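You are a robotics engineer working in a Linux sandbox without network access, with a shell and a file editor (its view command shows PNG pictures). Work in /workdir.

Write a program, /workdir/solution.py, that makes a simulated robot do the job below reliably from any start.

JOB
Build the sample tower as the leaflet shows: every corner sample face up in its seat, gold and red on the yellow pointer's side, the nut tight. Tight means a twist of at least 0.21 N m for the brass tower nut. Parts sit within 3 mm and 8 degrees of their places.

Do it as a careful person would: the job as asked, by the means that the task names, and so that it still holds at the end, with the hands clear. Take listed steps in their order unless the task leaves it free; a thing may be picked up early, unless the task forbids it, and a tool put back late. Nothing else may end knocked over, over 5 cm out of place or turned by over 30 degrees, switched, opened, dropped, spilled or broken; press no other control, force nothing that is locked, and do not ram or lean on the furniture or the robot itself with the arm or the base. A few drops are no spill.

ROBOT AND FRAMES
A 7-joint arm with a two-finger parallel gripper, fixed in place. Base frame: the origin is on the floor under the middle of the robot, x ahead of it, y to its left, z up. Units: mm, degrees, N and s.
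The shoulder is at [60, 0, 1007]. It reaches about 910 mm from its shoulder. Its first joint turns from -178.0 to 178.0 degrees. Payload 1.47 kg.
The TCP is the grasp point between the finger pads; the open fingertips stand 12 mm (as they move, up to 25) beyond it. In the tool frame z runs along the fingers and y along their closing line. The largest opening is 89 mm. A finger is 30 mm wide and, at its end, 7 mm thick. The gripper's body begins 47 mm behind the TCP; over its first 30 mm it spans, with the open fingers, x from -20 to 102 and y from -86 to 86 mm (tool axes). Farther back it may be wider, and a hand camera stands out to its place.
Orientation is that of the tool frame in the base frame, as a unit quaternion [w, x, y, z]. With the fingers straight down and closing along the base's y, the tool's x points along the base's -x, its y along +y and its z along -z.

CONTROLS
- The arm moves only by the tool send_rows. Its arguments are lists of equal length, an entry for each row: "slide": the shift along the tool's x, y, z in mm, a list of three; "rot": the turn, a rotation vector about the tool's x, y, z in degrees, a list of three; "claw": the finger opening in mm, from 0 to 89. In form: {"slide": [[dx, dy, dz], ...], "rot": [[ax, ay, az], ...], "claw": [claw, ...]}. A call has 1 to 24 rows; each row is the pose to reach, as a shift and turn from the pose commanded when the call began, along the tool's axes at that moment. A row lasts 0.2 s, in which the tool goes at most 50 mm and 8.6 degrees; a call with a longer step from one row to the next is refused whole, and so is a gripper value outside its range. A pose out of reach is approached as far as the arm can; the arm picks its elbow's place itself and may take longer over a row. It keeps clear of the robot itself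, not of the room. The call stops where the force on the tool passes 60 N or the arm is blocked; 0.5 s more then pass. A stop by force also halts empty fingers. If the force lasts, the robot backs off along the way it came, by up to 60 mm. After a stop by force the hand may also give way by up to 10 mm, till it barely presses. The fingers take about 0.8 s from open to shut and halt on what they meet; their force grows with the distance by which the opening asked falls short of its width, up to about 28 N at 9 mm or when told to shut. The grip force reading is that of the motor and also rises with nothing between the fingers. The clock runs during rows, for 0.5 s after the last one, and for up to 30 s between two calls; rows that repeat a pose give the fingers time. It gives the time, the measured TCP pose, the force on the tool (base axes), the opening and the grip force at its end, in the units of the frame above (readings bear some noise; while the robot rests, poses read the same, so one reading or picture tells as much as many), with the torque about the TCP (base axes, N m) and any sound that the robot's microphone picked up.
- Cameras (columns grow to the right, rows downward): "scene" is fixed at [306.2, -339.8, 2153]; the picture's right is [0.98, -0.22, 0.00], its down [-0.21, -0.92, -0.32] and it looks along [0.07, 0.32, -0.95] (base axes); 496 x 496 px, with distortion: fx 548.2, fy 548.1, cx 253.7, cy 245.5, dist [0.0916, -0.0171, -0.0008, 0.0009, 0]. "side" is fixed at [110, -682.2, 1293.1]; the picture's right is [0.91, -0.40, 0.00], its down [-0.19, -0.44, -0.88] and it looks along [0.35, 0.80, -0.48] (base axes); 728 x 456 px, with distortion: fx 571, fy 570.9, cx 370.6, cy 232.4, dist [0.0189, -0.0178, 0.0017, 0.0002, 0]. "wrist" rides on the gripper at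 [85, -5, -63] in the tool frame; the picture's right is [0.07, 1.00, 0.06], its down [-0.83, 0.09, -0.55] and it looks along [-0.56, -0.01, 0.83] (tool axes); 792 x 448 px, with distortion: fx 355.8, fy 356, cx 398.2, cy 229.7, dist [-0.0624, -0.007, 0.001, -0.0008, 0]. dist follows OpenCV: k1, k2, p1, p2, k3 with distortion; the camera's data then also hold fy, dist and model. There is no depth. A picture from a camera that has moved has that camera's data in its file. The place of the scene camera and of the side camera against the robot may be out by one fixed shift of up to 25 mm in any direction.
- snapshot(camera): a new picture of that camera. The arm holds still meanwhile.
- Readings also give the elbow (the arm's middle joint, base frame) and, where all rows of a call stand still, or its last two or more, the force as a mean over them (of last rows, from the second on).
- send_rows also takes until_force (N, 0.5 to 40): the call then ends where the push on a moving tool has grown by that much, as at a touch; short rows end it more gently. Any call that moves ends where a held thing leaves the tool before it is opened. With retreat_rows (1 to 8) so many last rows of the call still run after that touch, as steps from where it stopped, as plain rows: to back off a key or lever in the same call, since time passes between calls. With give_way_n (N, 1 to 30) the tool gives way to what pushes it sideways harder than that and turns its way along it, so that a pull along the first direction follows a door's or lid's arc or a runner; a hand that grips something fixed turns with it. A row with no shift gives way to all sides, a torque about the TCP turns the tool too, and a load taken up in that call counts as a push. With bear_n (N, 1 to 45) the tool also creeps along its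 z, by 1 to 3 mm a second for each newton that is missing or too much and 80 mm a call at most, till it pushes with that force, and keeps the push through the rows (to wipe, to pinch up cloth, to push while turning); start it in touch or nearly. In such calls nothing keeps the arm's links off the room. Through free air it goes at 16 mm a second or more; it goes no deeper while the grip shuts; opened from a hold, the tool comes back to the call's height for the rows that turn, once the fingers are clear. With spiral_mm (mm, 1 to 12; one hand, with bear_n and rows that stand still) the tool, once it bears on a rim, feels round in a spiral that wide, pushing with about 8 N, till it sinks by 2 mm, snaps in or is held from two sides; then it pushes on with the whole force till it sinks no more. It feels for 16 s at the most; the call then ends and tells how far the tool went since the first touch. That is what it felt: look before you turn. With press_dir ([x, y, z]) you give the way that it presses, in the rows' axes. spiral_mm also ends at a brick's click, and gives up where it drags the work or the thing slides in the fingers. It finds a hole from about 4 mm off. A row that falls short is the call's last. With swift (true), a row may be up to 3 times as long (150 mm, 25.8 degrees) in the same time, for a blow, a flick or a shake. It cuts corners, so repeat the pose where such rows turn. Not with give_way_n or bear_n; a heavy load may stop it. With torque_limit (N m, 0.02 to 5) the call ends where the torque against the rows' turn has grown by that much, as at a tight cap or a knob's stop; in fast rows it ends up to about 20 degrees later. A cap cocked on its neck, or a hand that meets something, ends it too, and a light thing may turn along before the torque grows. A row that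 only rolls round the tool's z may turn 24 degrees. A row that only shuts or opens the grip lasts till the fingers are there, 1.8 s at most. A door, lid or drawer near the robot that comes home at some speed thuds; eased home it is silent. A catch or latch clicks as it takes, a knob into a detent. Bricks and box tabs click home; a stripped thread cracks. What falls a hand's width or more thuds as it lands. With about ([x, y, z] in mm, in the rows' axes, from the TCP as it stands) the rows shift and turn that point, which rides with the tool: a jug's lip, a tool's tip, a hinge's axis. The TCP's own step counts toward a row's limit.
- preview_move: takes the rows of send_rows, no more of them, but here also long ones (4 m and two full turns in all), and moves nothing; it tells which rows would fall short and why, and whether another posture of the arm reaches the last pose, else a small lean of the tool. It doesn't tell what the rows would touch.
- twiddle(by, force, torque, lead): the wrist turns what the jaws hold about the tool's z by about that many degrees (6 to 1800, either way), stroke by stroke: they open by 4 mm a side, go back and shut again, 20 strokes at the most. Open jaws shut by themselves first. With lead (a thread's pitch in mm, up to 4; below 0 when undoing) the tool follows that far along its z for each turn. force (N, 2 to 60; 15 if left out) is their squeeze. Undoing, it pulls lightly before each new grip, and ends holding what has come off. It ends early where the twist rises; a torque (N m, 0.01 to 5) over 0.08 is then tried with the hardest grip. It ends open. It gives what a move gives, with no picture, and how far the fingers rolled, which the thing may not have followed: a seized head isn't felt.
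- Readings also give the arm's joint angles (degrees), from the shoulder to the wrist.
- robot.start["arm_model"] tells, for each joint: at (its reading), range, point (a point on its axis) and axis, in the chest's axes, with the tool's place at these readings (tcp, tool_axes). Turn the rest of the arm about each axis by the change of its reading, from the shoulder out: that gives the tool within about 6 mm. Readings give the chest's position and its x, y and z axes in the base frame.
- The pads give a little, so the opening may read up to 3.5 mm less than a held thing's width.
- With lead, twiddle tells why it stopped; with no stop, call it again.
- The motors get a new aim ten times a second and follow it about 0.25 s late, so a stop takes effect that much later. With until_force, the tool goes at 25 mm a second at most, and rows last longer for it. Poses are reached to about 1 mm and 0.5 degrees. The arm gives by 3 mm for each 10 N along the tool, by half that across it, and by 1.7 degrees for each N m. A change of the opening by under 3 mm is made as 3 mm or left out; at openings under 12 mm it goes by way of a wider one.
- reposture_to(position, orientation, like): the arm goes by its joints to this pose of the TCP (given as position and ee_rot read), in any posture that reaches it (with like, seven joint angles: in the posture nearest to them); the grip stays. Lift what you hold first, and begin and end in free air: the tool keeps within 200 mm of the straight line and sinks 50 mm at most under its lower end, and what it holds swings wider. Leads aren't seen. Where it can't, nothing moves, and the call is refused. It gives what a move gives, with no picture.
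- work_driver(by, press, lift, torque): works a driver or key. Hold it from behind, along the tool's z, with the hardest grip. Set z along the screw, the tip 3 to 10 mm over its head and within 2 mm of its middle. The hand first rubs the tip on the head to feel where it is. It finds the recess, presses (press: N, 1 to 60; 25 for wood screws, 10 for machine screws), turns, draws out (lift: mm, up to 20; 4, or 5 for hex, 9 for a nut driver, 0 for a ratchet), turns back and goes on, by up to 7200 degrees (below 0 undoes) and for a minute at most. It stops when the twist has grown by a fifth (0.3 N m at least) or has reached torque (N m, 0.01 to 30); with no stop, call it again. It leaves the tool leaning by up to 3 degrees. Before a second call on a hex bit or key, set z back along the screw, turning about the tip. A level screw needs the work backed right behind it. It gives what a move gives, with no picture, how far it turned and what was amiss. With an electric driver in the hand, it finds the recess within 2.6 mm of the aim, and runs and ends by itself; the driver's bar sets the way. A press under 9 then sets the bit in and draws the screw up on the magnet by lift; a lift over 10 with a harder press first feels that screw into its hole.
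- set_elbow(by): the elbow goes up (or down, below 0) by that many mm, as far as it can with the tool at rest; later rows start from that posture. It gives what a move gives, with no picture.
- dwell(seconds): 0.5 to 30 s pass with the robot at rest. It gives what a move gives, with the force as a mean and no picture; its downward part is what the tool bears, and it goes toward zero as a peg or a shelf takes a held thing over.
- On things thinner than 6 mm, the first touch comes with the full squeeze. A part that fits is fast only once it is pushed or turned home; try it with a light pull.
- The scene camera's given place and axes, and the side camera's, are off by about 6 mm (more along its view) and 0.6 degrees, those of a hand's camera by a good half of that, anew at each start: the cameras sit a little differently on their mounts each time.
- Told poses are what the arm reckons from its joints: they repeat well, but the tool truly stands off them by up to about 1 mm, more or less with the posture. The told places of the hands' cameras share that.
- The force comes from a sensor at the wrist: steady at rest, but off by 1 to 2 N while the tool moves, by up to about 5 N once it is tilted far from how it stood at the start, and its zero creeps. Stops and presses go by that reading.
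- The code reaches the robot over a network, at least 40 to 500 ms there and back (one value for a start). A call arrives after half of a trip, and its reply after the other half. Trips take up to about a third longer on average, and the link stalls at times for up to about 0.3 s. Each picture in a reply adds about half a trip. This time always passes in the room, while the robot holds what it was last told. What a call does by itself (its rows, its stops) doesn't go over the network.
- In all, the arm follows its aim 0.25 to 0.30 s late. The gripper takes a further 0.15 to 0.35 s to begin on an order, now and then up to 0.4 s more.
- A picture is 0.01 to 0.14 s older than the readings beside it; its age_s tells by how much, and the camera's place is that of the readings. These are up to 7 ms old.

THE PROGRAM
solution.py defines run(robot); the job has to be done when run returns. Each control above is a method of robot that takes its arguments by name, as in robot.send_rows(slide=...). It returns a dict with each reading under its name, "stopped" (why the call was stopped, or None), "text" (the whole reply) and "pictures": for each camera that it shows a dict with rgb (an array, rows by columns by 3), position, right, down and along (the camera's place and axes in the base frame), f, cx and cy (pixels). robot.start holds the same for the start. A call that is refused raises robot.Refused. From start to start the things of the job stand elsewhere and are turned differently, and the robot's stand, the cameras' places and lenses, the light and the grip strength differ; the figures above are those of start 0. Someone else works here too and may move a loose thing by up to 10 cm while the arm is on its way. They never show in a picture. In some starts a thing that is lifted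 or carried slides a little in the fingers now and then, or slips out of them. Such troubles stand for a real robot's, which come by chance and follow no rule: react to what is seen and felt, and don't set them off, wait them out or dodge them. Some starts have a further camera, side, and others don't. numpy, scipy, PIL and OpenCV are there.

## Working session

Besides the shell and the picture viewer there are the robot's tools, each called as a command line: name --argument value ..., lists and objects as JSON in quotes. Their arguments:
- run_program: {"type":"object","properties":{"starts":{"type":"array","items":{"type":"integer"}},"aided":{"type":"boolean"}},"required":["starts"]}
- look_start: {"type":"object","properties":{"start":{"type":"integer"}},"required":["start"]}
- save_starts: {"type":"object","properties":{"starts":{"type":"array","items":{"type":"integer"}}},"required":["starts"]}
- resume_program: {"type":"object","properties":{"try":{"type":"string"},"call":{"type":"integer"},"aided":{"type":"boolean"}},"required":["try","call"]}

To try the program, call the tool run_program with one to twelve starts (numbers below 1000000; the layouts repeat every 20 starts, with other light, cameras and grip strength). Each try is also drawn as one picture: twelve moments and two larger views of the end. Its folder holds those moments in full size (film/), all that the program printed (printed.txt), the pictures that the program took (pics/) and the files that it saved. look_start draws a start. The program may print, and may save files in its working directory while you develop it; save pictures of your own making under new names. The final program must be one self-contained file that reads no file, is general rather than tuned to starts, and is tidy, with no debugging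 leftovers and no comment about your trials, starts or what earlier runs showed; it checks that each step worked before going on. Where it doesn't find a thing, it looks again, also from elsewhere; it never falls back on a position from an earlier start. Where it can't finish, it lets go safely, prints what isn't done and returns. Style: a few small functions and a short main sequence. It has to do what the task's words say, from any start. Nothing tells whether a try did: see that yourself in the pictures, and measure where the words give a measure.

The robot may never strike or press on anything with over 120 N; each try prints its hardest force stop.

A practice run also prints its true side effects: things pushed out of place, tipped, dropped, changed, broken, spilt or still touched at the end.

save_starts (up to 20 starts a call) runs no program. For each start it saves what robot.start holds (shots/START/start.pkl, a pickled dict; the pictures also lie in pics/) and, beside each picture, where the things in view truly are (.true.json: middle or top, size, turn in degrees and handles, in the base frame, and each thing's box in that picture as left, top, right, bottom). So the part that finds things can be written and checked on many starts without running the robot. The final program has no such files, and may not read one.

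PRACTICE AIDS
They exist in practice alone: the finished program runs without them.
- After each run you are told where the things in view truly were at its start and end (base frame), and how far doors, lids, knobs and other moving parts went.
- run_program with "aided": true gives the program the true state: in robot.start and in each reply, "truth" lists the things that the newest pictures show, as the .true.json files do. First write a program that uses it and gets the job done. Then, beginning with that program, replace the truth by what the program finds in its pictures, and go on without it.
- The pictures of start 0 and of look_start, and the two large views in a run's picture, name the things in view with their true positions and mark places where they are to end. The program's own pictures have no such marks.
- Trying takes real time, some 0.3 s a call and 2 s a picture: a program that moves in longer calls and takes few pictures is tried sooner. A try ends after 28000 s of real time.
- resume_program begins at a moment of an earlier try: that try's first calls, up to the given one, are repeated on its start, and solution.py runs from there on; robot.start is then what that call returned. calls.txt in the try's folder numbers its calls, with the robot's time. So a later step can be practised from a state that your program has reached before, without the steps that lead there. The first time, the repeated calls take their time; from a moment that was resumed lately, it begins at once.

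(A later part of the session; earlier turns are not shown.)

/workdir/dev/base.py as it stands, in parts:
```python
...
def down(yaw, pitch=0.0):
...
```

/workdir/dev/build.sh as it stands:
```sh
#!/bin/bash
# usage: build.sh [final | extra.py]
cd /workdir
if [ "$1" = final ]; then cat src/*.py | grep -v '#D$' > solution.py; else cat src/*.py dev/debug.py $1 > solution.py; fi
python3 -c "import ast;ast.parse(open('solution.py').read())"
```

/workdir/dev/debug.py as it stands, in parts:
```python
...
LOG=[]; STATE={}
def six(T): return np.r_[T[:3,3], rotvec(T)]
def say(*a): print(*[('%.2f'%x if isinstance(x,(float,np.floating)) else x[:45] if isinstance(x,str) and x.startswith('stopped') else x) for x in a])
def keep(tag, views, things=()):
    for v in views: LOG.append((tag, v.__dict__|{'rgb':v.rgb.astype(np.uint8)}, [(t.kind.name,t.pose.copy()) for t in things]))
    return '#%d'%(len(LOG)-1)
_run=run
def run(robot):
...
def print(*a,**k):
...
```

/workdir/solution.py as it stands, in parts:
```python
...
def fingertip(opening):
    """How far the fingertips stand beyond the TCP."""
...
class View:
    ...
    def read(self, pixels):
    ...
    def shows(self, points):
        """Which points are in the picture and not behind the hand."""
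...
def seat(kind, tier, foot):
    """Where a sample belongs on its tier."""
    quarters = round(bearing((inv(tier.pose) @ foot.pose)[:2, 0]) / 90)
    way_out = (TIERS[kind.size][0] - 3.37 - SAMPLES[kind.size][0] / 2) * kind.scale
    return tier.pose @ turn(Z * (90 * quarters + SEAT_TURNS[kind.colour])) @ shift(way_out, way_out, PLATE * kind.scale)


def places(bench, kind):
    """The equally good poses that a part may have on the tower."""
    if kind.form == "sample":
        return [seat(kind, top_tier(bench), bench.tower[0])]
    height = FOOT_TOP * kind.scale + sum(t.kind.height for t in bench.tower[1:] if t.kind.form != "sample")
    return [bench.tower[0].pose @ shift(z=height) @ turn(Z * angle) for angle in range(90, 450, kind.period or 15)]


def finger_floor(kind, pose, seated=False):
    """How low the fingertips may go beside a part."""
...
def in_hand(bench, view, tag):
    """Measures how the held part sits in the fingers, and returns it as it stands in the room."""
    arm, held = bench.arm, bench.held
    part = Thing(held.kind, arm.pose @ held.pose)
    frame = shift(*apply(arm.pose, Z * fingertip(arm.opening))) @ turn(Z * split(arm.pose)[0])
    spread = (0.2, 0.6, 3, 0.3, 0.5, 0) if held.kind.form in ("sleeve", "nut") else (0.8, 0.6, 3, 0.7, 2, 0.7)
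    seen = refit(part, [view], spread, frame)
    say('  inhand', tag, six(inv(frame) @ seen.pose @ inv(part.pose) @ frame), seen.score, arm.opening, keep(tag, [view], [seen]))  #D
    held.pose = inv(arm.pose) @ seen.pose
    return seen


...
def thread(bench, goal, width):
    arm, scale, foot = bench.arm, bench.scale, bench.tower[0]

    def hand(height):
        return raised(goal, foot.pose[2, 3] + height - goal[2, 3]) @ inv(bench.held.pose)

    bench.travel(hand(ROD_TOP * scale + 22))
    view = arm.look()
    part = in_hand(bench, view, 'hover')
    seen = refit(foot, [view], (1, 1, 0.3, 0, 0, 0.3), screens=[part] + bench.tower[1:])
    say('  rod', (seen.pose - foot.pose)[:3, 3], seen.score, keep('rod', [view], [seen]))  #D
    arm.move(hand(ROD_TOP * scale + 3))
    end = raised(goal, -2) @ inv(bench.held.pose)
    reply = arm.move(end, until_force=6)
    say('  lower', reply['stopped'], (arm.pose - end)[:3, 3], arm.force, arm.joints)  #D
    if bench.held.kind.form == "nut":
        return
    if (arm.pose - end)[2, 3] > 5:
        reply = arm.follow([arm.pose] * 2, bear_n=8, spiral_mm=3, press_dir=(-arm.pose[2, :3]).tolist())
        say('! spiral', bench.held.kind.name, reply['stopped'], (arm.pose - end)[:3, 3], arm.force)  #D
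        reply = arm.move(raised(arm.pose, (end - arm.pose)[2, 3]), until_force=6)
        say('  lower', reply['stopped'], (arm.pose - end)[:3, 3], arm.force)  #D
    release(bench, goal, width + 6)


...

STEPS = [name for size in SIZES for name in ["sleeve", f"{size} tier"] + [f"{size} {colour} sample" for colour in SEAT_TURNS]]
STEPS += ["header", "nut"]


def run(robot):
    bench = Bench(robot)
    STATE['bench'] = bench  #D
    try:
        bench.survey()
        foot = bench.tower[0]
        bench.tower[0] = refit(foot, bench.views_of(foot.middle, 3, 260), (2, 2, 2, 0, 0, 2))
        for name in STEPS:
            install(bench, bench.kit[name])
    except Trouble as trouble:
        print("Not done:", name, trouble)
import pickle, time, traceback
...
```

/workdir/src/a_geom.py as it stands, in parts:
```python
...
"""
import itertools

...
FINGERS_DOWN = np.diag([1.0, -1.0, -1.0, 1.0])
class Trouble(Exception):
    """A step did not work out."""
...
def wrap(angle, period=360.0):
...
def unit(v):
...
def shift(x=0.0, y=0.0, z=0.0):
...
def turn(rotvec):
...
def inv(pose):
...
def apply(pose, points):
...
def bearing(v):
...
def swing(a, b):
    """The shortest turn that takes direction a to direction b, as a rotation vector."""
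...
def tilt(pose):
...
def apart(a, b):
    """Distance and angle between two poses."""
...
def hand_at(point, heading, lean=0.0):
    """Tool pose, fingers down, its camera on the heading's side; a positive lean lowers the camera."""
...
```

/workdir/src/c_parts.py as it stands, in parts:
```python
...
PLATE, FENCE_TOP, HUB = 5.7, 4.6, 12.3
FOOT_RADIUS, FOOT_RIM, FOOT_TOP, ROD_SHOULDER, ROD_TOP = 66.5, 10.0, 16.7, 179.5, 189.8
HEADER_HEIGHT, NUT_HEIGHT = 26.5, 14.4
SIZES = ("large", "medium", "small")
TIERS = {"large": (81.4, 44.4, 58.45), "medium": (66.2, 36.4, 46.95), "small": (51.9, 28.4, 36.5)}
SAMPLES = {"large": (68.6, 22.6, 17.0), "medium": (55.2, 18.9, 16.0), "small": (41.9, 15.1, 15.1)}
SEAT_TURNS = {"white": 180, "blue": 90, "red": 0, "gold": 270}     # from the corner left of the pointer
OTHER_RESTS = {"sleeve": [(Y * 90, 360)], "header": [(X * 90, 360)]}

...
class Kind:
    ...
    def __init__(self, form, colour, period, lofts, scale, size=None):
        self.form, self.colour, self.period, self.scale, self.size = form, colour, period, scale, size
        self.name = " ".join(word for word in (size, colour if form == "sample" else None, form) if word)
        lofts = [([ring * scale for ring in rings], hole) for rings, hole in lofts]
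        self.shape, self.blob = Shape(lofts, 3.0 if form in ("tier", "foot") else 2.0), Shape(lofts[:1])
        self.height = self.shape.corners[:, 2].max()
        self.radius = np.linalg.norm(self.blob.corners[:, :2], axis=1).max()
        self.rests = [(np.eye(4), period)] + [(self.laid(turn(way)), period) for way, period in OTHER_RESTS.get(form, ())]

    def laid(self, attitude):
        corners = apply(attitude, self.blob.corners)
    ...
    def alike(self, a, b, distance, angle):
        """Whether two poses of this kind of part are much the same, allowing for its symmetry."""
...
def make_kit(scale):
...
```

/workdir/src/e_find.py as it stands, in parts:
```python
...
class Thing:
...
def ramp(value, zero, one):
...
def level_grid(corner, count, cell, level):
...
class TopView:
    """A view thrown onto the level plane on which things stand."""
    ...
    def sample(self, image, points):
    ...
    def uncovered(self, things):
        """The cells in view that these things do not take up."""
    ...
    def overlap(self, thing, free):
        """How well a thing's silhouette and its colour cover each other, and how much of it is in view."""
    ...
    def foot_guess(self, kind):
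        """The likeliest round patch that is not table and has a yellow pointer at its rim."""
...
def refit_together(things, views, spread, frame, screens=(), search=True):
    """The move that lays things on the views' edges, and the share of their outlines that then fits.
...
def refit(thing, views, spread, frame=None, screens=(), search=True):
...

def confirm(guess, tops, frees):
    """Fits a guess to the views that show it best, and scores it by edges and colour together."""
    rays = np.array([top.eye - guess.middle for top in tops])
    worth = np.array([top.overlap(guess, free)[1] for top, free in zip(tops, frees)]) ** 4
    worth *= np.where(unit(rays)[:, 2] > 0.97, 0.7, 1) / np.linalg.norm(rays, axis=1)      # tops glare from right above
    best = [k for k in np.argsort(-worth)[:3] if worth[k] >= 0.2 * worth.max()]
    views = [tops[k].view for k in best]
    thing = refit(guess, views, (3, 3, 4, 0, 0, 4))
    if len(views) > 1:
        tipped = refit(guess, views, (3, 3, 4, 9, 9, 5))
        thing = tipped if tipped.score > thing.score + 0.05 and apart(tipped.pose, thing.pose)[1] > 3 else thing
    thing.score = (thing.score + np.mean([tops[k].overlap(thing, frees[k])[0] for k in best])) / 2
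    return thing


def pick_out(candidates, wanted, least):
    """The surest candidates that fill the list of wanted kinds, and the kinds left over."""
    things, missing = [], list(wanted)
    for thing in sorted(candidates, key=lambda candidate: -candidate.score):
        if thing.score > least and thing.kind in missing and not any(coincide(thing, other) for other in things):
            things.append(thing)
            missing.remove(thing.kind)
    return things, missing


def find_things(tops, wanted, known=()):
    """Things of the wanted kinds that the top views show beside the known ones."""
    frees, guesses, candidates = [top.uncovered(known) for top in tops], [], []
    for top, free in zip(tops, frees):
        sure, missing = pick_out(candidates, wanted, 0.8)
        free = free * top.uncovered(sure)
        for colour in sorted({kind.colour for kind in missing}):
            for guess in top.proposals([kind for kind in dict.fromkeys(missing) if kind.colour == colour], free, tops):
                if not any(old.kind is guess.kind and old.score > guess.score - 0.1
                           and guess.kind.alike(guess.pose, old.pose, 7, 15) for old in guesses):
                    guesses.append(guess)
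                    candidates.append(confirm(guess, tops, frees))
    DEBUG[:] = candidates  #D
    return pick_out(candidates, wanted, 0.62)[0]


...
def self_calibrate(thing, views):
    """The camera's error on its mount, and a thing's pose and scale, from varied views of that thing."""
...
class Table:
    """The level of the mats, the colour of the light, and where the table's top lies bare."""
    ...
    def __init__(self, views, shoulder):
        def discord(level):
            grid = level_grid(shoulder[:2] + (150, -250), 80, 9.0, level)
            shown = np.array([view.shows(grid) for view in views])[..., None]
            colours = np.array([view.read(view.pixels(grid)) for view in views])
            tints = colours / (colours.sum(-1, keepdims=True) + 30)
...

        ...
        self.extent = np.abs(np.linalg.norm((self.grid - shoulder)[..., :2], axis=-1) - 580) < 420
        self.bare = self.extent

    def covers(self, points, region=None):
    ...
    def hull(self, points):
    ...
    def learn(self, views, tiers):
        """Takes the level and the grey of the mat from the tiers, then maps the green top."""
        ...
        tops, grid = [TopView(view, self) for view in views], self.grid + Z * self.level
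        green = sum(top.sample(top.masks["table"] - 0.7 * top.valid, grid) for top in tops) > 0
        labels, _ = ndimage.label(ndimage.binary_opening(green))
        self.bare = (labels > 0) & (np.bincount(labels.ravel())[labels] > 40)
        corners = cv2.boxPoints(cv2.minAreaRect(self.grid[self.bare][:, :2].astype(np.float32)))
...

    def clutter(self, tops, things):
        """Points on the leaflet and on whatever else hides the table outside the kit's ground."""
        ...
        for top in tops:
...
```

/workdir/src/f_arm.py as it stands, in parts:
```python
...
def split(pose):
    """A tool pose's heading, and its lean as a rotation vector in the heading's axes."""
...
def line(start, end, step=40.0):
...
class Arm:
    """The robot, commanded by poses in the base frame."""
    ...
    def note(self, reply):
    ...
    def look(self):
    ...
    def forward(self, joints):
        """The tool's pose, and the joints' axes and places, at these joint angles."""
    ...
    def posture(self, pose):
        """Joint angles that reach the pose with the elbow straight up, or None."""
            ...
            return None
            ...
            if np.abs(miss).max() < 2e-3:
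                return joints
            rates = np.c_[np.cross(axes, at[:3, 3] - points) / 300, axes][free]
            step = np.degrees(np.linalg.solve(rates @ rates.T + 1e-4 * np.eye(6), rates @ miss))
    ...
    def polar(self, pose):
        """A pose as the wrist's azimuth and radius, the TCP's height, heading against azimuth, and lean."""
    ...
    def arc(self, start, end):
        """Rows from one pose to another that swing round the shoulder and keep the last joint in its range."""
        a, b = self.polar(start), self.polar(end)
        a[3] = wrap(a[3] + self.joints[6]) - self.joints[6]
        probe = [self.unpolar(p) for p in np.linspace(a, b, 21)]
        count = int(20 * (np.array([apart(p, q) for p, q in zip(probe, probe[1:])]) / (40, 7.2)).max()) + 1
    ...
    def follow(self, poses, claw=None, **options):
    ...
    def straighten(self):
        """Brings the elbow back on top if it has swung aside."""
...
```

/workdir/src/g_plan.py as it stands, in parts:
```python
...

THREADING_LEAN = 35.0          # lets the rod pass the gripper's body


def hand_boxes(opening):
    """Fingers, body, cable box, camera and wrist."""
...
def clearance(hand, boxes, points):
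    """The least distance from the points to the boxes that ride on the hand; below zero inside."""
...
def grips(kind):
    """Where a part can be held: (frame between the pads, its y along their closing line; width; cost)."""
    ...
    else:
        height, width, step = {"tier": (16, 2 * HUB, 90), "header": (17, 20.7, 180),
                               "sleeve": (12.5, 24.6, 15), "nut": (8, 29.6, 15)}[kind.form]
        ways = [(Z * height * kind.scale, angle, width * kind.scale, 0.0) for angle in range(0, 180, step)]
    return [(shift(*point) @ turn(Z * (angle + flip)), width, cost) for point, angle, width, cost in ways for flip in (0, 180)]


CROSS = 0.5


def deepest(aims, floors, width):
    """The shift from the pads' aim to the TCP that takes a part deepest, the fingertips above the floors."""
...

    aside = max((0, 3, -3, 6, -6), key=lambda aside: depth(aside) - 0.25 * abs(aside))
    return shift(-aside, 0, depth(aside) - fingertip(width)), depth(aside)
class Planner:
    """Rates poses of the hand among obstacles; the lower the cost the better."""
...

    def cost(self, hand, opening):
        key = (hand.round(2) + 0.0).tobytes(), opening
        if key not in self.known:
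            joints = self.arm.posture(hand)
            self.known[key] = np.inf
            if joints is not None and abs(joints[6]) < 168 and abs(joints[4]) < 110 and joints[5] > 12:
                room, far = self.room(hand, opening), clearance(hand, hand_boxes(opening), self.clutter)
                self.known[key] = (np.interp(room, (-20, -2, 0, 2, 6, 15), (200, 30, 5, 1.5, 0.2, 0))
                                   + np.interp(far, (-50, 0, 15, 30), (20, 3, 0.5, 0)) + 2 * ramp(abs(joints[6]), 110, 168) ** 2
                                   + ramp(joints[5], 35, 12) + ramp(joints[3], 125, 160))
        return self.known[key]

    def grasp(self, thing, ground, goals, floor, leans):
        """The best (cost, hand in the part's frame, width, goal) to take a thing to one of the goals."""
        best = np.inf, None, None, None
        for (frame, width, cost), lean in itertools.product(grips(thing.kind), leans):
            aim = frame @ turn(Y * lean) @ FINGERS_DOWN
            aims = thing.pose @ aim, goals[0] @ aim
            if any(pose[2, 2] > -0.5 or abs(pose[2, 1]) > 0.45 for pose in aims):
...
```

View /workdir/v/a.png

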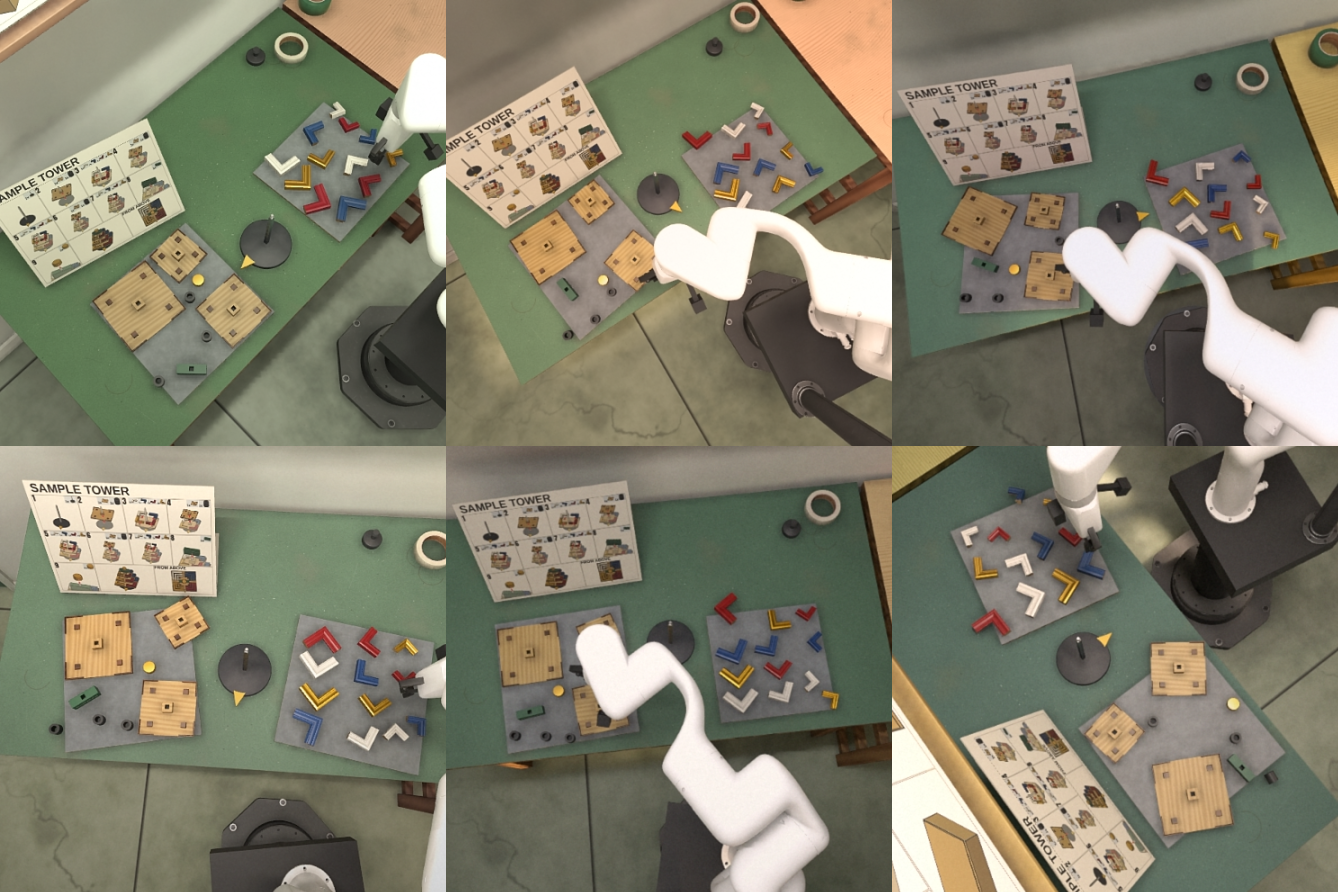

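```bash
cd /workdir; python3 - <<'E'
s=open('src/e_find.py').read()
a=s.index("def confirm("); b=s.index("def pick_out")
s=s[:a]+'''def levelled(thing):
    """A thing turned about its middle into the nearest of the attitudes in which it rests."""
    upright = min((swing(thing.pose[:3, :3] @ attitude[2, :3], Z) for attitude, _ in thing.kind.rests), key=np.linalg.norm)
    return Thing(thing.kind, shift(*thing.middle) @ turn(upright) @ shift(*-thing.middle) @ thing.pose)


def confirm(guess, tops, frees):
    """Fits a guess to the views that show it best, and scores it by edges and colour together."""
    rays = np.array([top.eye - guess.middle for top in tops])
    worth = np.array([top.overlap(guess, free)[1] for top, free in zip(tops, frees)]) ** 4
    worth *= np.where(unit(rays)[:, 2] > 0.97, 0.7, 1) / np.linalg.norm(rays, axis=1)      # tops glare from right above
    best = [k for k in np.argsort(-worth)[:3] if worth[k] >= 0.1 * worth.max()]

    def fitted(start, spread):
        thing = refit(start, [tops[k].view for k in best], spread)
        thing.score = (thing.score + np.mean([tops[k].overlap(thing, frees[k])[0] for k in best])) / 2
        return thing

    flat = fitted(levelled(guess), (3, 3, 4, 0, 0, 4))
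    if len(best) < 2 or not 0.45 < flat.score < 0.88:
        return flat
    tipped = fitted(fitted(guess, (3, 3, 4, 9, 9, 5)), (1.5, 1.5, 2, 5, 5, 2))
    return tipped if tipped.score > flat.score + 0.03 and apart(tipped.pose, levelled(tipped).pose)[1] > 3 else flat


'''+s[b:]
s=s.replace('''def find_things(tops, wanted, known=()):
    """Things of the wanted kinds that the top views show beside the known ones."""
    frees, guesses, candidates = [top.uncovered(known) for top in tops], [], []
''','''def find_things(tops, wanted, known=(), believed=()):
    """Things of the wanted kinds beside the known ones; those believed to be in view are tried first."""
    frees = [top.uncovered(known) for top in tops]
    guesses = [thing for thing in believed if sum(top.overlap(thing, free)[1] for top, free in zip(tops, frees)) > 1.5]
    candidates = [confirm(thing, tops, frees) if thing in guesses else thing for thing in believed]
''')
s=s.replace('''        green = sum(top.sample(top.masks["table"] - 0.7 * top.valid, grid) for top in tops) > 0
        labels, _ = ndimage.label(ndimage.binary_opening(green))
''','''        self.green = sum(top.sample(top.masks["table"] - 0.6 * top.valid, grid) for top in tops) > 0
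        labels, _ = ndimage.label(ndimage.binary_opening(self.green))
''').replace("self.bare = self.extent\n","self.green = self.bare = self.mats = self.extent\n")
s=s.replace('''    def clutter(self''','''    def learn_mats(self, groups):
        ground = sum(self.hull(np.vstack([thing.points for thing in group])) for group in groups if group) > 0
        self.mats = ndimage.binary_fill_holes(ground & ~self.green)

    def flat_spots(self, radius, bare_level):
        """Points on the mats and the bare top where a thing of this radius can lie flat."""
        room = [ndimage.distance_transform_edt(region)[::2, ::2] * self.CELL for region in (self.mats, self.bare)]
        grid = self.grid[::2, ::2]
        return np.r_[grid[room[0] > min(radius, 30) + 25] + Z * self.level, grid[room[1] > radius + 25] + Z * bare_level]

    def clutter(self''')
open('src/e_find.py','w').write(s)

s=open('src/g_plan.py').read()
a=s.index("    else:\n        height, width, step"); b=s.index("    return [(shift(*point)")
s=s[:a]+'''    else:
        heights, width, step = {"tier": ([16], 2 * HUB, 90), "header": ([17], 20.7, 180),
                                "sleeve": ([12.5, 17], 24.6, 15), "nut": ([8], 29.6, 15)}[kind.form]
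        ways = [(Z * height * kind.scale, angle, width * kind.scale, cost)
                for cost, height in enumerate(heights) for angle in range(0, 180, step)]
'''+s[b:]
s=s.replace("CROSS = 0.5\n\n\n","").replace("CROSS","1.0").replace("(0, 3, -3, 6, -6)","(0, 3, -3, 6, -6, 8, -8)").replace("depth(aside) - 0.25 * abs(aside)","depth(aside) - 0.055 * aside ** 2")
a=s.index("    def cost("); b=s.index("    def grasp(")
s=s[:a]+'''    def cost(self, hand, opening):
        key = (hand.round(2) + 0.0).tobytes(), opening
        if key not in self.known:
            self.known[key] = self.rate(hand, opening)
        return self.known[key]

    def rate(self, hand, opening):
        joints = self.arm.posture(hand)
        if joints is None or abs(joints[6]) > 170 or abs(joints[4]) > 110 or joints[5] < 10 or joints[3] < 35:
            return np.inf
        forearm = np.linspace(*self.arm.forward(joints)[2][[3, 5]], 12)
        over_rod = np.linalg.norm(forearm - self.obstacles[self.obstacles[:, 2].argmax()], axis=1).min()
        return (np.interp(self.room(hand, opening), (-20, -2, 0, 2, 6, 15), (200, 30, 5, 1.5, 0.2, 0))
                + np.interp(clearance(hand, hand_boxes(opening), self.clutter), (-50, 0, 15, 30), (40, 4, 0.5, 0))
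                + 30 * ramp(over_rod, 95, 60) ** 2 + 2 * ramp(abs(joints[6]), 110, 170) ** 2
                + 2 * ramp(joints[5], 20, 10) + ramp(joints[3], 135, 170) + ramp(joints[3], 50, 35))

'''+s[b:]
a=s.index("    def grasp(")
s=s[:a]+'''    def grasp(self, part, goals, leans, seated):
        """The best way to take a part to one of the goals, with one of these leans of the hand against it."""
        best, floor = Grasp(np.inf, None, None, None, None), finger_floor(part.kind, goals[0], seated)
        for twin in part.kind.twins:
            pose = part.pose @ twin
            floors = finger_floor(part.kind, pose, False), floor
            for (frame, width, cost), lean in itertools.product(grips(part.kind), leans):
                aim = frame @ turn(Y * lean) @ FINGERS_DOWN
                aims = pose @ aim, goals[0] @ aim
                if any(at[2, 2] > -0.5 or abs(at[2, 1]) > max(0.1, np.linalg.norm(pose[2, :3] - levelled(part).pose[2, :3] @ twin[:3, :3]))
                       for at in aims):
                    continue
                back, depth = deepest(aims, floors, width)
                cost += 8 * ramp(depth, 2, -2) + self.cost(aims[0] @ back, width + 6) if depth > -2 else np.inf
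                for goal in goals if cost < best.cost else ():
                    total = cost + self.cost(goal @ aim @ back, width + 4)
                    if total < best.cost:
                        best = Grasp(total, pose, aim @ back, width, goal)
        return best


'''
s=s.replace('''            floors = finger_floor(part.kind, pose, False), floor
''','''            floors = finger_floor(part.kind, pose, False), floor
''').replace('''                if any(at[2, 2] > -0.5 or abs(at[2, 1]) > max(0.1, np.linalg.norm(pose[2, :3] - levelled(part).pose[2, :3] @ twin[:3, :3]))
                       for at in aims):''','''                if any(at[2, 2] > -0.5 or abs(at[2, 1]) > slant for at in aims):''').replace('''        for twin in part.kind.twins:
''','''        slant = 0.1 + np.radians(apart(part.pose, levelled(part).pose)[1])
        for twin in part.kind.twins:
''')
s=s.replace('''def deepest(''','''def finger_floor(kind, pose, seated):
    """How low the fingertips may go beside a part."""
    if kind.form == "tier":
        return pose[2, 3] + PLATE * kind.scale + 1.8
    if kind.form == "sample" and seated:
        return pose[2, 3] + FENCE_TOP * kind.scale + 1.0
    return apply(pose, kind.blob.corners)[:, 2].min() + 2.5


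def deepest(''')
s=s.replace('''pass the gripper's body
''','''pass the gripper's body

Grasp = collections.namedtuple("Grasp", "cost start hold width goal")      # hold: the hand in the part's frame
''')
open('src/g_plan.py','w').write(s)
s=open('src/a_geom.py').read().replace("import itertools","import collections\nimport itertools"); open('src/a_geom.py','w').write(s)
s=open('src/c_parts.py').read()
s=s.replace('''OTHER_RESTS.get(form, ())]
''','''OTHER_RESTS.get(form, ())]
        self.twins = [np.eye(4)] + [shift(z=self.height) @ turn(X * 180)] * (form in ("sleeve",))
''')
s=s.replace('''OTHER_RESTS =''','''STEPS = [name for size in SIZES for name in ["sleeve", f"{size} tier"] + [f"{size} {colour} sample" for colour in SEAT_TURNS]]
STEPS += ["header", "nut"]
OTHER_RESTS =''')
open('src/c_parts.py','w').write(s)
s=open('src/f_arm.py').read()
s=s.replace('''        a[3] = wrap(a[3] + self.joints[6]) - self.joints[6]
''','''        for polar, joints in ((a, self.joints), (b, self.posture(end))):
            if joints is not None:
                polar[3] = wrap(polar[3] + joints[6]) - joints[6]
''').replace("                return joints\n","                return wrap(joints)\n")
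open('src/f_arm.py','w').write(s)
E
cat > src/h_bench.py <<'E'
# ---------------------------------------------------------------- the bench: what stands where

LOOKOUTS = ((78, 500), (55, 640), (45, 440), (25, 620), (15, 420), (-5, 600), (-15, 440), (-45, 420))   # azimuth, radius
SIDES = ((-60, 0), (60, 0), (0, 0), (-110, 0), (110, 0), (-40, -25), (40, -25), (0, -30), (0, -55))     # heading, lean


def raised(pose, by):
    return shift(z=by) @ pose


class Bench:
    """The arm, the loose parts, the tower so far, and the part in the hand (posed in the tool's frame)."""

    def __init__(self, robot):
        self.arm = Arm(robot)
        self.loose, self.tower, self.held, self.grasp = [], [], None, None
        self.clutter = self.ledge = np.zeros((0, 3))
        self.last_seen = {}

    @property
    def needed(self):
        return [self.kit[name] for name in STEPS[len(self.tower) - 1:]]

    def planner(self, without=None):
        points = [thing.points for thing in self.loose + self.tower if thing is not without]
        return Planner(self.arm, np.vstack(points + [self.ledge]), self.clutter)

    # ---- moving about

    def travel(self, goal, claw=None):
        """Goes over to a pose, clear of the parts and well clear of the rod, and comes down on it gently."""
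        arm, obstacles = self.arm, self.planner().obstacles[::3]
        boxes = hand_boxes(max(arm.opening, claw or 0))
        if self.held:
            boxes = np.r_[boxes, [(self.held.points.min(0), self.held.points.max(0))]]
        if self.tower:
            berth = np.mgrid[-100:101:25, -100:101:25, 15:191:25].reshape(3, -1).T * self.tower[0].kind.scale
            obstacles = np.r_[obstacles, apply(self.tower[0].pose, berth[np.hypot(*berth.T[:2]) < 105])]
        poses = [arm.pose] + arm.arc(arm.pose, goal)
        heights = [next((pose[2, 3] + up for up in range(0, 300, 15) if clearance(raised(pose, up), boxes, obstacles) > 19), 0)
                   for pose in poses]
        heights = ndimage.maximum_filter1d(heights, 3)
        heights = np.minimum(np.maximum.accumulate(heights), np.maximum.accumulate(heights[::-1])[::-1])
        way = [arm.pose] + [raised(pose, height - pose[2, 3]) for pose, height in zip(poses, heights)]
        stopped = arm.follow([row for a, b in zip(way, way[1:]) for row in line(a, b, 45)], claw)["stopped"]
        if not stopped and apart(arm.pose, goal)[0] > 3:
            stopped = arm.move(goal, until_force=10)["stopped"]
        if stopped or max(apart(arm.pose, goal)) > 5:
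            raise Trouble(f"the arm did not get where it should ({stopped})")

    def go_to_lookout(self, azimuth, radius):
        self.travel(hand_at(self.arm.shoulder + apply(turn(Z * azimuth), (radius, 0, 78)), azimuth, -30), 89)
        self.arm.straighten()

    def stand_back(self):
        self.go_to_lookout(bearing(self.arm.pose[:3, 3] - self.arm.shoulder), 400)

    # ---- looking

    def overview(self, offset=0):
        """Views of the whole table from high up."""
        views = []
        for azimuth, radius in LOOKOUTS:
            self.go_to_lookout(azimuth + offset, radius + 4 * offset)
            views.append(self.arm.look())
        return views

    def viewpoints(self, point, sides, distance):
        """Free poses from which the camera faces a point, each as near to that distance as may be."""
        planner, poses = self.planner(), []
        for heading, lean in sides:
            hand = hand_at((0, 0, 0), heading + bearing(point - self.arm.shoulder), lean)
            tries = (shift(*point - apply(hand @ self.arm.mount, Z * (distance + extra))) @ hand for extra in (0, 40, 80, 130))
            poses += itertools.islice((p for p in tries if planner.cost(p, 89) < 1.5 and planner.room(p, 89) > 25), 1)
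        return poses

    def look_from(self, poses):
        views, poses = [], sorted(poses, key=lambda pose: self.arm.polar(pose)[3] * np.sign(self.arm.joints[6]))
        for pose in poses:
            self.travel(pose, 89)
            views.append(self.arm.look())
        return views

    def views_of(self, point, count=2, distance=210):
        """Looks at a point from near by, and from sides as different as can be reached."""
        def merit(poses):
            rays = [(pose @ self.arm.mount)[:3, 3] - point for pose in poses]
            angle = min(np.linalg.norm(swing(*pair)) for pair in itertools.combinations(rays, 2))
            return min(angle, 45) - sum(0.1 * np.linalg.norm(ray) + 8 * (unit(ray)[2] > 0.97) for ray in rays)

        poses = self.viewpoints(point, SIDES, distance)
        return self.look_from(max(itertools.combinations(poses, count), key=merit, default=poses))

    def tops(self, views):
        return [TopView(view, self.table) for view in views]

    def survey(self):
        """Finds the table, the foot and the parts, and calibrates the camera and the kit's size on a tier."""
        arm, self.kit, views = self.arm, make_kit(1.015), []
        for offset in (0, 10, -10):
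            views += self.overview(offset)
            self.table = Table(views, arm.shoulder)
            tiers = find_things(self.tops(views), [self.kit[size + " tier"] for size in SIZES])
            if len(tiers) > 1:
                self.table.learn(views, tiers)
                foot = max((top.foot_guess(self.kit["foot"]) for top in self.tops(views)), key=lambda guess: guess.score)
                if foot.score > 0.2:
                    break
        else:
            raise Trouble("the foot and the tiers were not found")
        self.loose, self.tower = tiers, [foot]
        self.clutter = self.table.clutter(self.tops(views), tiers + [foot])
        self.calibrate(min(tiers, key=lambda tier: abs(np.linalg.norm((tier.middle - arm.shoulder)[:2]) - 450)), views)
        foot, *tiers = [refit(Thing(self.kit[t.kind.name], t.pose), views, (4, 4, 4, 0, 0, 3)) for t in [foot] + tiers]
        tops = self.tops(views)
        samples = find_things(tops[::-1], [kind for kind in self.needed if kind.form == "sample"], tiers + [foot])
        parts = find_things(tops, [kind for kind in self.needed if not kind.size], samples + tiers + [foot])
        self.loose, self.tower = tiers + parts + samples, [foot]
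        self.clutter = self.table.clutter(tops, self.loose + self.tower)
        self.table.learn_mats([tiers + parts, samples])
        say('found', len(self.loose), [(t.kind.name, round(float(t.score), 2)) for t in self.loose if t.score < .74], keep('survey', views, self.loose))  #D

    def calibrate(self, tier, far_views):
        views = sorted(far_views, key=lambda view: -view.shows(tier.points).mean())[:2]
        poses = self.viewpoints(tier.middle, ((-120, 0), (120, 0), (0, -35)), 250)
        poses += self.viewpoints(tier.middle, ((-90, -30), (-60, 0), (0, 0), (60, 0), (90, 20)), 185)
        close = self.look_from(poses)
        error, seen, scale = self_calibrate(tier, views + close)
        say("cal", len(close), error, "%.3f" % scale, seen.score, 'f', close[0].focal[0], self.arm.mount[:3, 3], keep("cal", close, [seen]))  #D
        self.arm.mount_error[:], self.kit, self.table.level = error, make_kit(scale), seen.pose[2, 3]
        self.scale = scale

    def inspect(self, point):
        """Looks closely round a point and brings the map of loose parts up to date there."""
        tops = self.tops(self.views_of(point))
        self.loose = find_things(tops, self.needed, self.tower, self.loose)
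        grid = level_grid(point[:2] - 90, 60, 3.0, self.table.level).reshape(-1, 3)
        votes = sum(top.sample(top.uncovered(self.loose) * (0.3 - top.masks["table"]), grid) for top in tops)
        self.ledge = grid[ndimage.binary_opening(np.broadcast_to(votes > 0, len(grid)).reshape(60, 60), iterations=2).ravel()]
        say(' inspect', point, len(self.loose), '/', len(self.needed), keep('inspect', [top.view for top in tops], self.loose))  #D

    def locate(self, kind):
        """Finds a loose part of this kind and measures it from near by."""
        for attempt in range(9):
            believed = [thing for thing in self.loose if thing.kind is kind]
            if believed:
                self.last_seen[kind] = max(believed, key=lambda thing: thing.score - 0.001 * tilt(thing.pose)).middle
            if kind not in self.last_seen:
                self.ledge = self.ledge[:0]
                self.loose = find_things(self.tops(self.overview(wrap(7 * attempt, 24))), self.needed, self.tower, self.loose)
                say('! overview for', kind.name, len(self.loose))  #D
                continue
            point = self.last_seen.pop(kind)
            self.inspect(point)
            near = [t for t in self.loose if t.kind is kind and np.linalg.norm(t.middle - point) < 40]
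            if near:
                say(kind.name, 'at', near[0].pose[:3, 3], 'tilt', tilt(near[0].pose), near[0].score)  #D
                return near[0]
            say('! not there', kind.name, point)  #D
        raise Trouble(f"the {kind.name} was not found")

    # ---- keeping track of the tower

    @property
    def top_floor(self):
        """The top tier and what is on it."""
        tiers = [k for k, thing in enumerate(self.tower) if thing.kind.form == "tier"]
        return self.tower[tiers[-1]:] if tiers else []

    def tower_move(self, views, spread, start=np.eye(4), screens=()):
        """How the tower has moved from where it is believed to be, and how well that fits the views."""
        tower = {thing: Thing(thing.kind, start @ thing.pose) for thing in self.tower}
        marks = [tower[thing] for thing in self.tower[:1] + self.top_floor if thing.kind.form != "sample"]
        frame = shift(*marks[0].pose[:3, 3])
        move, support = refit_together(marks, views, spread, frame, list(tower.values()) + list(screens))
        return move @ start, support

    def measure_tower(self, count=2):
        """Measures the tower from several sides, first searching for it if it has been moved; returns the views."""
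        for attempt in range(4):
            top = apply(self.tower[0].pose, Z * max(110, self.tower[-1].pose[2, 3] - self.tower[0].pose[2, 3]))
            views = self.views_of(top, count, 230 + 40 * attempt)
            move, support = self.tower_move(views, (2, 2, 0.5 if self.tower[1:] else 2, 0, 0, 1.5))
            supports = [self.tower_move([view], (0.7, 0.7, 0.5, 0, 0, 0.3), move)[1] for view in views]
            say('  tower', six(inv(self.tower[0].pose) @ move @ self.tower[0].pose), *supports, keep('tower', views, [Thing(t.kind, move @ t.pose) for t in self.tower[:1] + self.top_floor]))  #D
            found = min(supports) > 0.5
            if not found:
                starts = [shift(x, y) for x in range(-100, 101, 20) for y in range(-100, 101, 20) if np.hypot(x, y) < 115]
                move, support = max((self.tower_move(views[-1:], (8, 8, 0, 0, 0, 8), start) for start in starts), key=lambda m: m[1])
                say('! tower search', six(inv(self.tower[0].pose) @ move @ self.tower[0].pose), support)  #D
            for thing in self.tower if support > 0.4 else ():
                thing.pose = move @ thing.pose
            if found:
                return views
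        raise Trouble("the tower was not found")


E
cat > src/i_task.py <<'E'
# ---------------------------------------------------------------- picking up and putting down

def pick(bench, part, grasp):
    arm = bench.arm
    room = bench.planner(part).room(grasp.start @ grasp.hold, grasp.width + 6)
    bench.travel(raised(grasp.start @ grasp.hold, 38), min(89, grasp.width + np.clip(3 + room, 6, 14)))
    others = [thing for thing in bench.loose if 0 < np.linalg.norm(thing.middle - part.middle) < 150]
    view = arm.look()
    seen = refit(Thing(part.kind, grasp.start), [view], (0.8, 0.8, 0.4, 0, 0, 0.8), screens=others)
    say('  pre', six(inv(grasp.start @ grasp.hold) @ seen.pose @ grasp.hold), seen.score, 'room', room, keep('pre', [view], [seen]))  #D
    if seen.score < 0.45 or apart(seen.pose, grasp.start)[0] > 4:
        raise Trouble(f"the {part.kind.name} is no longer where it was")
    hand = seen.pose @ grasp.hold
    reply = arm.move(hand, until_force=5)
    say('  down', reply['stopped'], six(inv(hand) @ arm.pose), arm.joints.round())  #D
    if apart(arm.pose, hand)[0] > 3:
        raise Trouble(f"the fingers met something beside the {part.kind.name}")
    arm.follow([arm.pose if reply["stopped"] else hand] * 3, 0)
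    if abs(arm.opening - grasp.width) > 4:
        raise Trouble(f"the fingers did not close on the {part.kind.name}")
    bench.loose.remove(part)
    bench.held, bench.grasp = Thing(part.kind, inv(arm.pose) @ seen.pose), grasp
    if arm.move(raised(arm.pose, 38), step=13)["stopped"] or not holding(bench):
        raise Trouble(f"the {part.kind.name} was not lifted")


def holding(bench):
    return bench.held is not None and bench.arm.opening > bench.grasp.width - 5


def in_hand(bench, view):
    """Measures how the held part sits in the fingers, and returns it as it stands in the room."""
    arm, kind = bench.arm, bench.held.kind
    part = Thing(kind, arm.pose @ bench.held.pose)
    frame = shift(*apply(arm.pose, Z * fingertip(arm.opening))) @ turn(Z * split(arm.pose)[0])
    spread = np.array((0.8, 0.6, 3, 0.7, 2, 0.7) if kind.period else (0.2, 0.6, 3, 0.3, 0.5, 0))
    seen = refit(part, [view], spread, frame)
    if seen.score < 0.65:
        wide = refit(refit(part, [view], (4, 0.6, 4, 1, 8, 1), frame), [view], spread, frame)
        seen = wide if wide.score > seen.score + 0.08 else seen
    d = six(inv(frame) @ seen.pose @ inv(part.pose) @ frame)  #D
    say('! slid ' + kind.name if np.abs(d).max() > 2.5 else '  inhand', d, seen.score, arm.opening, keep('inhand', [view], [seen]))  #D
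    if not holding(bench) or seen.score < 0.4:
        raise Trouble(f"the {kind.name} does not sit in the fingers")
    bench.held.pose = inv(arm.pose) @ seen.pose
    return seen


def lower(bench, goal, past, force=5):
    """Takes the held part straight toward a pose and a little past it, till it touches; returns the way left."""
    reply = bench.arm.move(raised(goal, -past) @ inv(bench.held.pose), until_force=force)
    say('  lower', bool(reply['stopped']), six(inv(goal) @ bench.arm.pose @ bench.held.pose), bench.arm.force)  #D
    if not holding(bench):
        raise Trouble(f"the {bench.held.kind.name} slipped out")
    return (bench.arm.pose @ bench.held.pose - goal)[2, 3]


def feel_for_hole(arm, width):
    p = arm.pose  #D
    reply = arm.follow([arm.pose] * 2, bear_n=8, spiral_mm=width, press_dir=(-arm.pose[2, :3]).tolist())
    say('! spiral', reply['stopped'], (arm.pose - p)[:3, 3], arm.force)  #D


def release(bench, gap):
    arm = bench.arm
    arm.follow([arm.pose] * 4, min(89, max(arm.opening, bench.grasp.width) + gap))
    bench.held = None
    arm.move(raised(arm.pose, 15) @ shift(z=-25), step=12)


def put_down(bench, pose):
    """Sets the held part down on the table."""
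    kind = bench.held.kind
    bench.travel(raised(pose, 30) @ inv(bench.held.pose))
    lower(bench, pose, 10)
    bench.loose.append(Thing(kind, bench.arm.pose @ bench.held.pose, 0.8))
    release(bench, 8)


def plan(bench, part):
    """The best grasp that takes a part straight to the tower."""
    lean = THREADING_LEAN if part.kind.form in ("sleeve", "tier") else 0
    return bench.planner(part).grasp(part, places(bench, part.kind), [lean], True)


def plan_regrasp(bench, part):
    """A grasp that sets a part down where, or how, it can be taken better."""
    kind, planner, best = part.kind, bench.planner(part), (np.inf, None)
    lean = THREADING_LEAN if kind.form in ("sleeve", "tier") else 0
    standing = np.vstack([thing.points for thing in bench.loose + bench.tower if thing is not part] + [bench.clutter])[::2]
    box = np.array([(kind.blob.corners.min(0), kind.blob.corners.max(0))])
    spots = bench.table.flat_spots(kind.radius, bench.tower[0].pose[2, 3])
    spots = spots[cKDTree(standing[:, :2]).query(spots[:, :2])[0] > max(0.7 * kind.radius + 8, min(kind.radius + 30, 70))]
    way = np.abs(np.linalg.norm((spots - bench.arm.shoulder)[:, :2], axis=1) - 500) + 0.3 * np.linalg.norm(spots - part.middle, axis=1)
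    for spot in spots[np.argsort(way)[:60]]:
        for angle in range(0, kind.period or 360, 15 if kind.form == "tier" else 45):
            pose = shift(*spot) @ turn(Z * angle)
            if clearance(pose, box, standing * (1, 1, 0) + Z * spot[2]) > 7:
                onward = planner.grasp(Thing(kind, pose), places(bench, kind), [lean], True).cost
                if onward < best[0]:
                    grasp = planner.grasp(part, [pose], (0, -25, 25, -40, -50), False)
                    best = min(best, (onward + grasp.cost, grasp), key=lambda pair: pair[0])
        if best[0] < 2.5:
            break
    return best


# ---------------------------------------------------------------- building

def seat(kind, tier_pose, foot):
    """Where a sample belongs on its tier."""
    quarters = round(bearing((inv(tier_pose) @ foot.pose)[:2, 0]) / 90)
    way_out = (TIERS[kind.size][0] - 3.37 - SAMPLES[kind.size][0] / 2) * kind.scale
    return tier_pose @ turn(Z * (90 * quarters + SEAT_TURNS[kind.colour])) @ shift(way_out, way_out, PLATE * kind.scale)


def places(bench, kind):
    """The equally good poses that a part may have on the tower."""
    foot = bench.tower[0]
    if kind.form == "sample":
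        return [levelled(Thing(kind, seat(kind, bench.top_floor[0].pose, foot))).pose]
    height = FOOT_TOP * kind.scale + sum(t.kind.height for t in bench.tower[1:] if t.kind.form != "sample")
    return [foot.pose @ shift(z=height) @ turn(Z * angle) for angle in range(90, 450, kind.period or 15)]


def above_rod(bench, goal, gap):
    foot = bench.tower[0]
    return raised(goal, foot.pose[2, 3] + foot.kind.height + gap - goal[2, 3])


def aim_at_rod(bench):
    """Brings the held part just over the rod's top; returns its place on the tower as seen from there."""
    goal = bench.grasp.goal
    bench.travel(above_rod(bench, goal, 32) @ inv(bench.held.pose))
    view = bench.arm.look()
    part = in_hand(bench, view)
    if part.kind.form != "tier":          # a tier hides the tower
        move, support = bench.tower_move([view], (0.7, 0.7, 0.3, 0, 0, 0.2), screens=[part])
        say('  rod', (move @ goal - goal)[:3, 3], support, keep('rod', [view], bench.tower[:1] + bench.top_floor))  #D
        if support < 0.45:
            raise Trouble("the tower is no longer where it was")
        goal = move @ goal
    lower(bench, above_rod(bench, goal, 4), 0)
    return goal


def thread(bench):
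    """Slides the held part down the rod and lets it go at the bottom."""
    arm, kind, goal = bench.arm, bench.held.kind, aim_at_rod(bench)
    for _ in range(4):
        left = lower(bench, goal, 2, 6)
        if left < 12 and (left > 2.5 or kind.form == "tier"):
            view = arm.look()
            part = in_hand(bench, view)
            left = (part.pose - goal)[2, 3]
            rod = refit(bench.tower[0], [view], (1, 1, 0.3, 0, 0, 0.2), screens=[part] + bench.tower[1:])
            say('  on rod', rod.score, keep('onrod', [view], [rod]))  #D
            if kind.form == "tier" and rod.score < 0.3:
                raise Trouble(f"the {kind.name} missed the rod")
        if left < 2.5:
            release(bench, 10)
            return goal
        feel_for_hole(arm, 4)
    raise Trouble(f"the {kind.name} does not go down the rod")


def lay(bench):
    """Lowers the held sample into its seat, measured anew on the way down."""
    arm, kind, (tier, *placed) = bench.arm, bench.held.kind, bench.top_floor
    bench.travel(raised(bench.grasp.goal, 40) @ inv(bench.held.pose))
    for attempt in range(4):
        view = arm.look()
        seen = refit(tier, [view], (1, 1, 0.3, 0.4, 0.4, 1), screens=[in_hand(bench, view), bench.tower[0]] + placed)
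        goal = seat(kind, seen.pose, bench.tower[0])
        say('  tier', six(inv(bench.grasp.goal) @ goal), seen.score, keep('tier', [view], [seen]))  #D
        if seen.score < 0.5:
            raise Trouble("the tower is no longer where it was")
        if attempt and lower(bench, goal, 0.7) < 2:
            release(bench, 5)
            return goal
        lower(bench, goal, -9)
    raise Trouble(f"the {kind.name} does not go into its seat")


def run_down(arm):
    """Spins the nut down its thread with a light grip."""
    for _ in range(5):
        reply = arm.note(arm.robot.twiddle(by=1800, force=8, torque=0.07, lead=PITCH))
        say('  twiddle', reply.get('fingers rolled'), reply['stopped'], arm.pose[:3, 3], arm.force)  #D
        if reply["stopped"]:
            return
    raise Trouble("the nut does not run down")


def tighten(bench, goal):
    """Twists the nut tight, twice over, pressing the tower onto the table so that it does not turn along."""
    arm, felt = bench.arm, 0
    for limit in (0.36, 0.36, 0.34, 0.32, 0.30, 0.28, 0.27, 0.26):
        azimuth, _, _, heading = arm.polar(arm.pose)[:4]
        point = *arm.pose[:2, 3], goal[2, 3] + 4 + fingertip(bench.grasp.width)
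        hand = hand_at(point, azimuth + np.clip(wrap(heading + arm.joints[6]) - arm.joints[6], -90, 120))
        arm.follow(arm.arc(arm.pose, hand), 45)
        arm.follow([hand] * 4, 0)
        arm.follow([arm.pose] * 3, bear_n=8)
        reply = arm.follow([arm.pose @ turn(Z * 1.2 * k) for k in range(1, 25)], bear_n=8, torque_limit=limit)
        say('  tighten', limit, reply['stopped'], six(inv(hand) @ arm.pose), arm.force, '%.2f' % arm.torque[2], arm.opening)  #D
        felt += "torque" in (reply["stopped"] or "") and abs(arm.opening - bench.grasp.width) < 4
        arm.follow([arm.pose] * 4, 45)
        if felt == 2:
            break
    arm.move(raised(arm.pose, 50), step=15)
    if not felt:
        raise Trouble("the nut does not come tight")


def screw(bench):
    goal = aim_at_rod(bench)
    if lower(bench, goal, -4) > 9 * bench.scale:
        feel_for_hole(bench.arm, 3)
    bench.held = None
    run_down(bench.arm)
    tighten(bench, goal)
    return goal


def check(bench, kind, goal):
    """Looks whether the part just let go sits in its place, and counts it to the tower if so."""
    part = Thing(kind, goal)
    bench.tower.append(part)
    try:
        views = bench.measure_tower()
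        if kind.form == "sample":
            tier = bench.top_floor[0]
            tier.pose = refit(tier, views, (0.7, 0.7, 0.5, 1, 1, 1.5), screens=[t for t in bench.tower if t is not tier]).pose
            part.pose = seat(kind, tier.pose, bench.tower[0])
            say('  tier on foot', six(inv(bench.tower[0].pose) @ tier.pose))  #D
    finally:
        bench.tower.pop()
    seen = refit(part, views, (1.5, 1.5, 2, 2, 2, 2), screens=bench.tower)
    say('  CHECK', six(inv(part.pose) @ seen.pose), seen.score, keep('check', views[:1], [seen]))  #D
    if seen.score < 0.5 or not kind.alike(part.pose, seen.pose, 2.5, 4.5):
        bench.last_seen[kind] = seen.middle
        raise Trouble(f"the {kind.name} is not in its place")
    bench.tower.append(seen)


def install(bench, kind):
    for _ in range(4):
        part = bench.locate(kind)
        grasp = plan(bench, part)
        cost, detour = plan_regrasp(bench, part) if grasp.cost > 7 else (np.inf, None)
        say('  plan', grasp.cost, grasp.width, cost)  #D
        if grasp.cost < min(cost + 4, 30):
            pick(bench, part, grasp)
            return check(bench, kind, {"sample": lay, "nut": screw}.get(kind.form, thread)(bench))
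        if cost > 30:
            break
        say('! regrasp', kind.name, detour.goal[:3, 3])  #D
        pick(bench, part, detour)
        put_down(bench, detour.goal)
    raise Trouble(f"there is no way to take the {kind.name}")


def back_off(bench):
    """Puts back what the hand still holds, or else notes where it was lost, and withdraws."""
    arm = bench.arm
    arm.note(arm.robot.dwell(seconds=1.0))
    if holding(bench):
        try:
            put_down(bench, bench.grasp.start)
        except Trouble:
            arm.note(arm.robot.dwell(seconds=1.0))
    if holding(bench):
        arm.move(raised(arm.pose, -300), until_force=4)
    if bench.held:
        bench.last_seen[bench.held.kind] = np.r_[apply(arm.pose, bench.held.middle)[:2], bench.table.level]
        bench.held = None
    arm.follow([arm.pose] * 3, min(89, arm.opening + 6))
    bench.stand_back()


def run(robot):
    bench = Bench(robot)
    STATE['bench'] = bench  #D
    failures = 0
    try:
        bench.survey()
        bench.measure_tower(3)
        while bench.needed and failures < 3:
            try:
                if abs(bench.arm.joints[2]) > 60:
                    bench.stand_back()
                install(bench, bench.needed[0])
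                failures = 0
            except Trouble as trouble:
                say('!', bench.arm.reply['t'], bench.needed[0].name, ':', trouble, bench.arm.pose[:3, 3], bench.arm.opening)  #D
                failures += 1
                back_off(bench)
                bench.measure_tower()
    except Trouble as trouble:
        print("Not finished:", trouble)
    bench.stand_back()
    if STEPS[len(bench.tower[1:]):]:
        print("Not done:", ", ".join(STEPS[len(bench.tower[1:]):]))
E
sed -i 's/^HEADER_HEIGHT, NUT_HEIGHT = 26.5, 14.4/HEADER_HEIGHT, NUT_HEIGHT, PITCH = 26.5, 14.4, 1.5/' src/c_parts.py
python3 - <<'E'
s=open('/workdir/dev/debug.py').read()
s=s.replace("""    for v in views: LOG.append((tag, v.__dict__|{'rgb':v.rgb.astype(np.uint8)},""","""    for v in views:
        if not hasattr(v,'u8'): v.u8=v.rgb.astype(np.uint8)
        LOG.append((tag, v.__dict__|{'rgb':v.u8},""")
open('/workdir/dev/debug.py','w').write(s)
E
dev/build.sh; python3 -m pyflakes solution.py 2>&1 | head; df -h /workdir | tail -1; du -sh runs/011*
```

```text
python3.13: No module named pyflakes
/dev/vda        252G  2.4G   79G   3% /
273M	runs/011_start0
```

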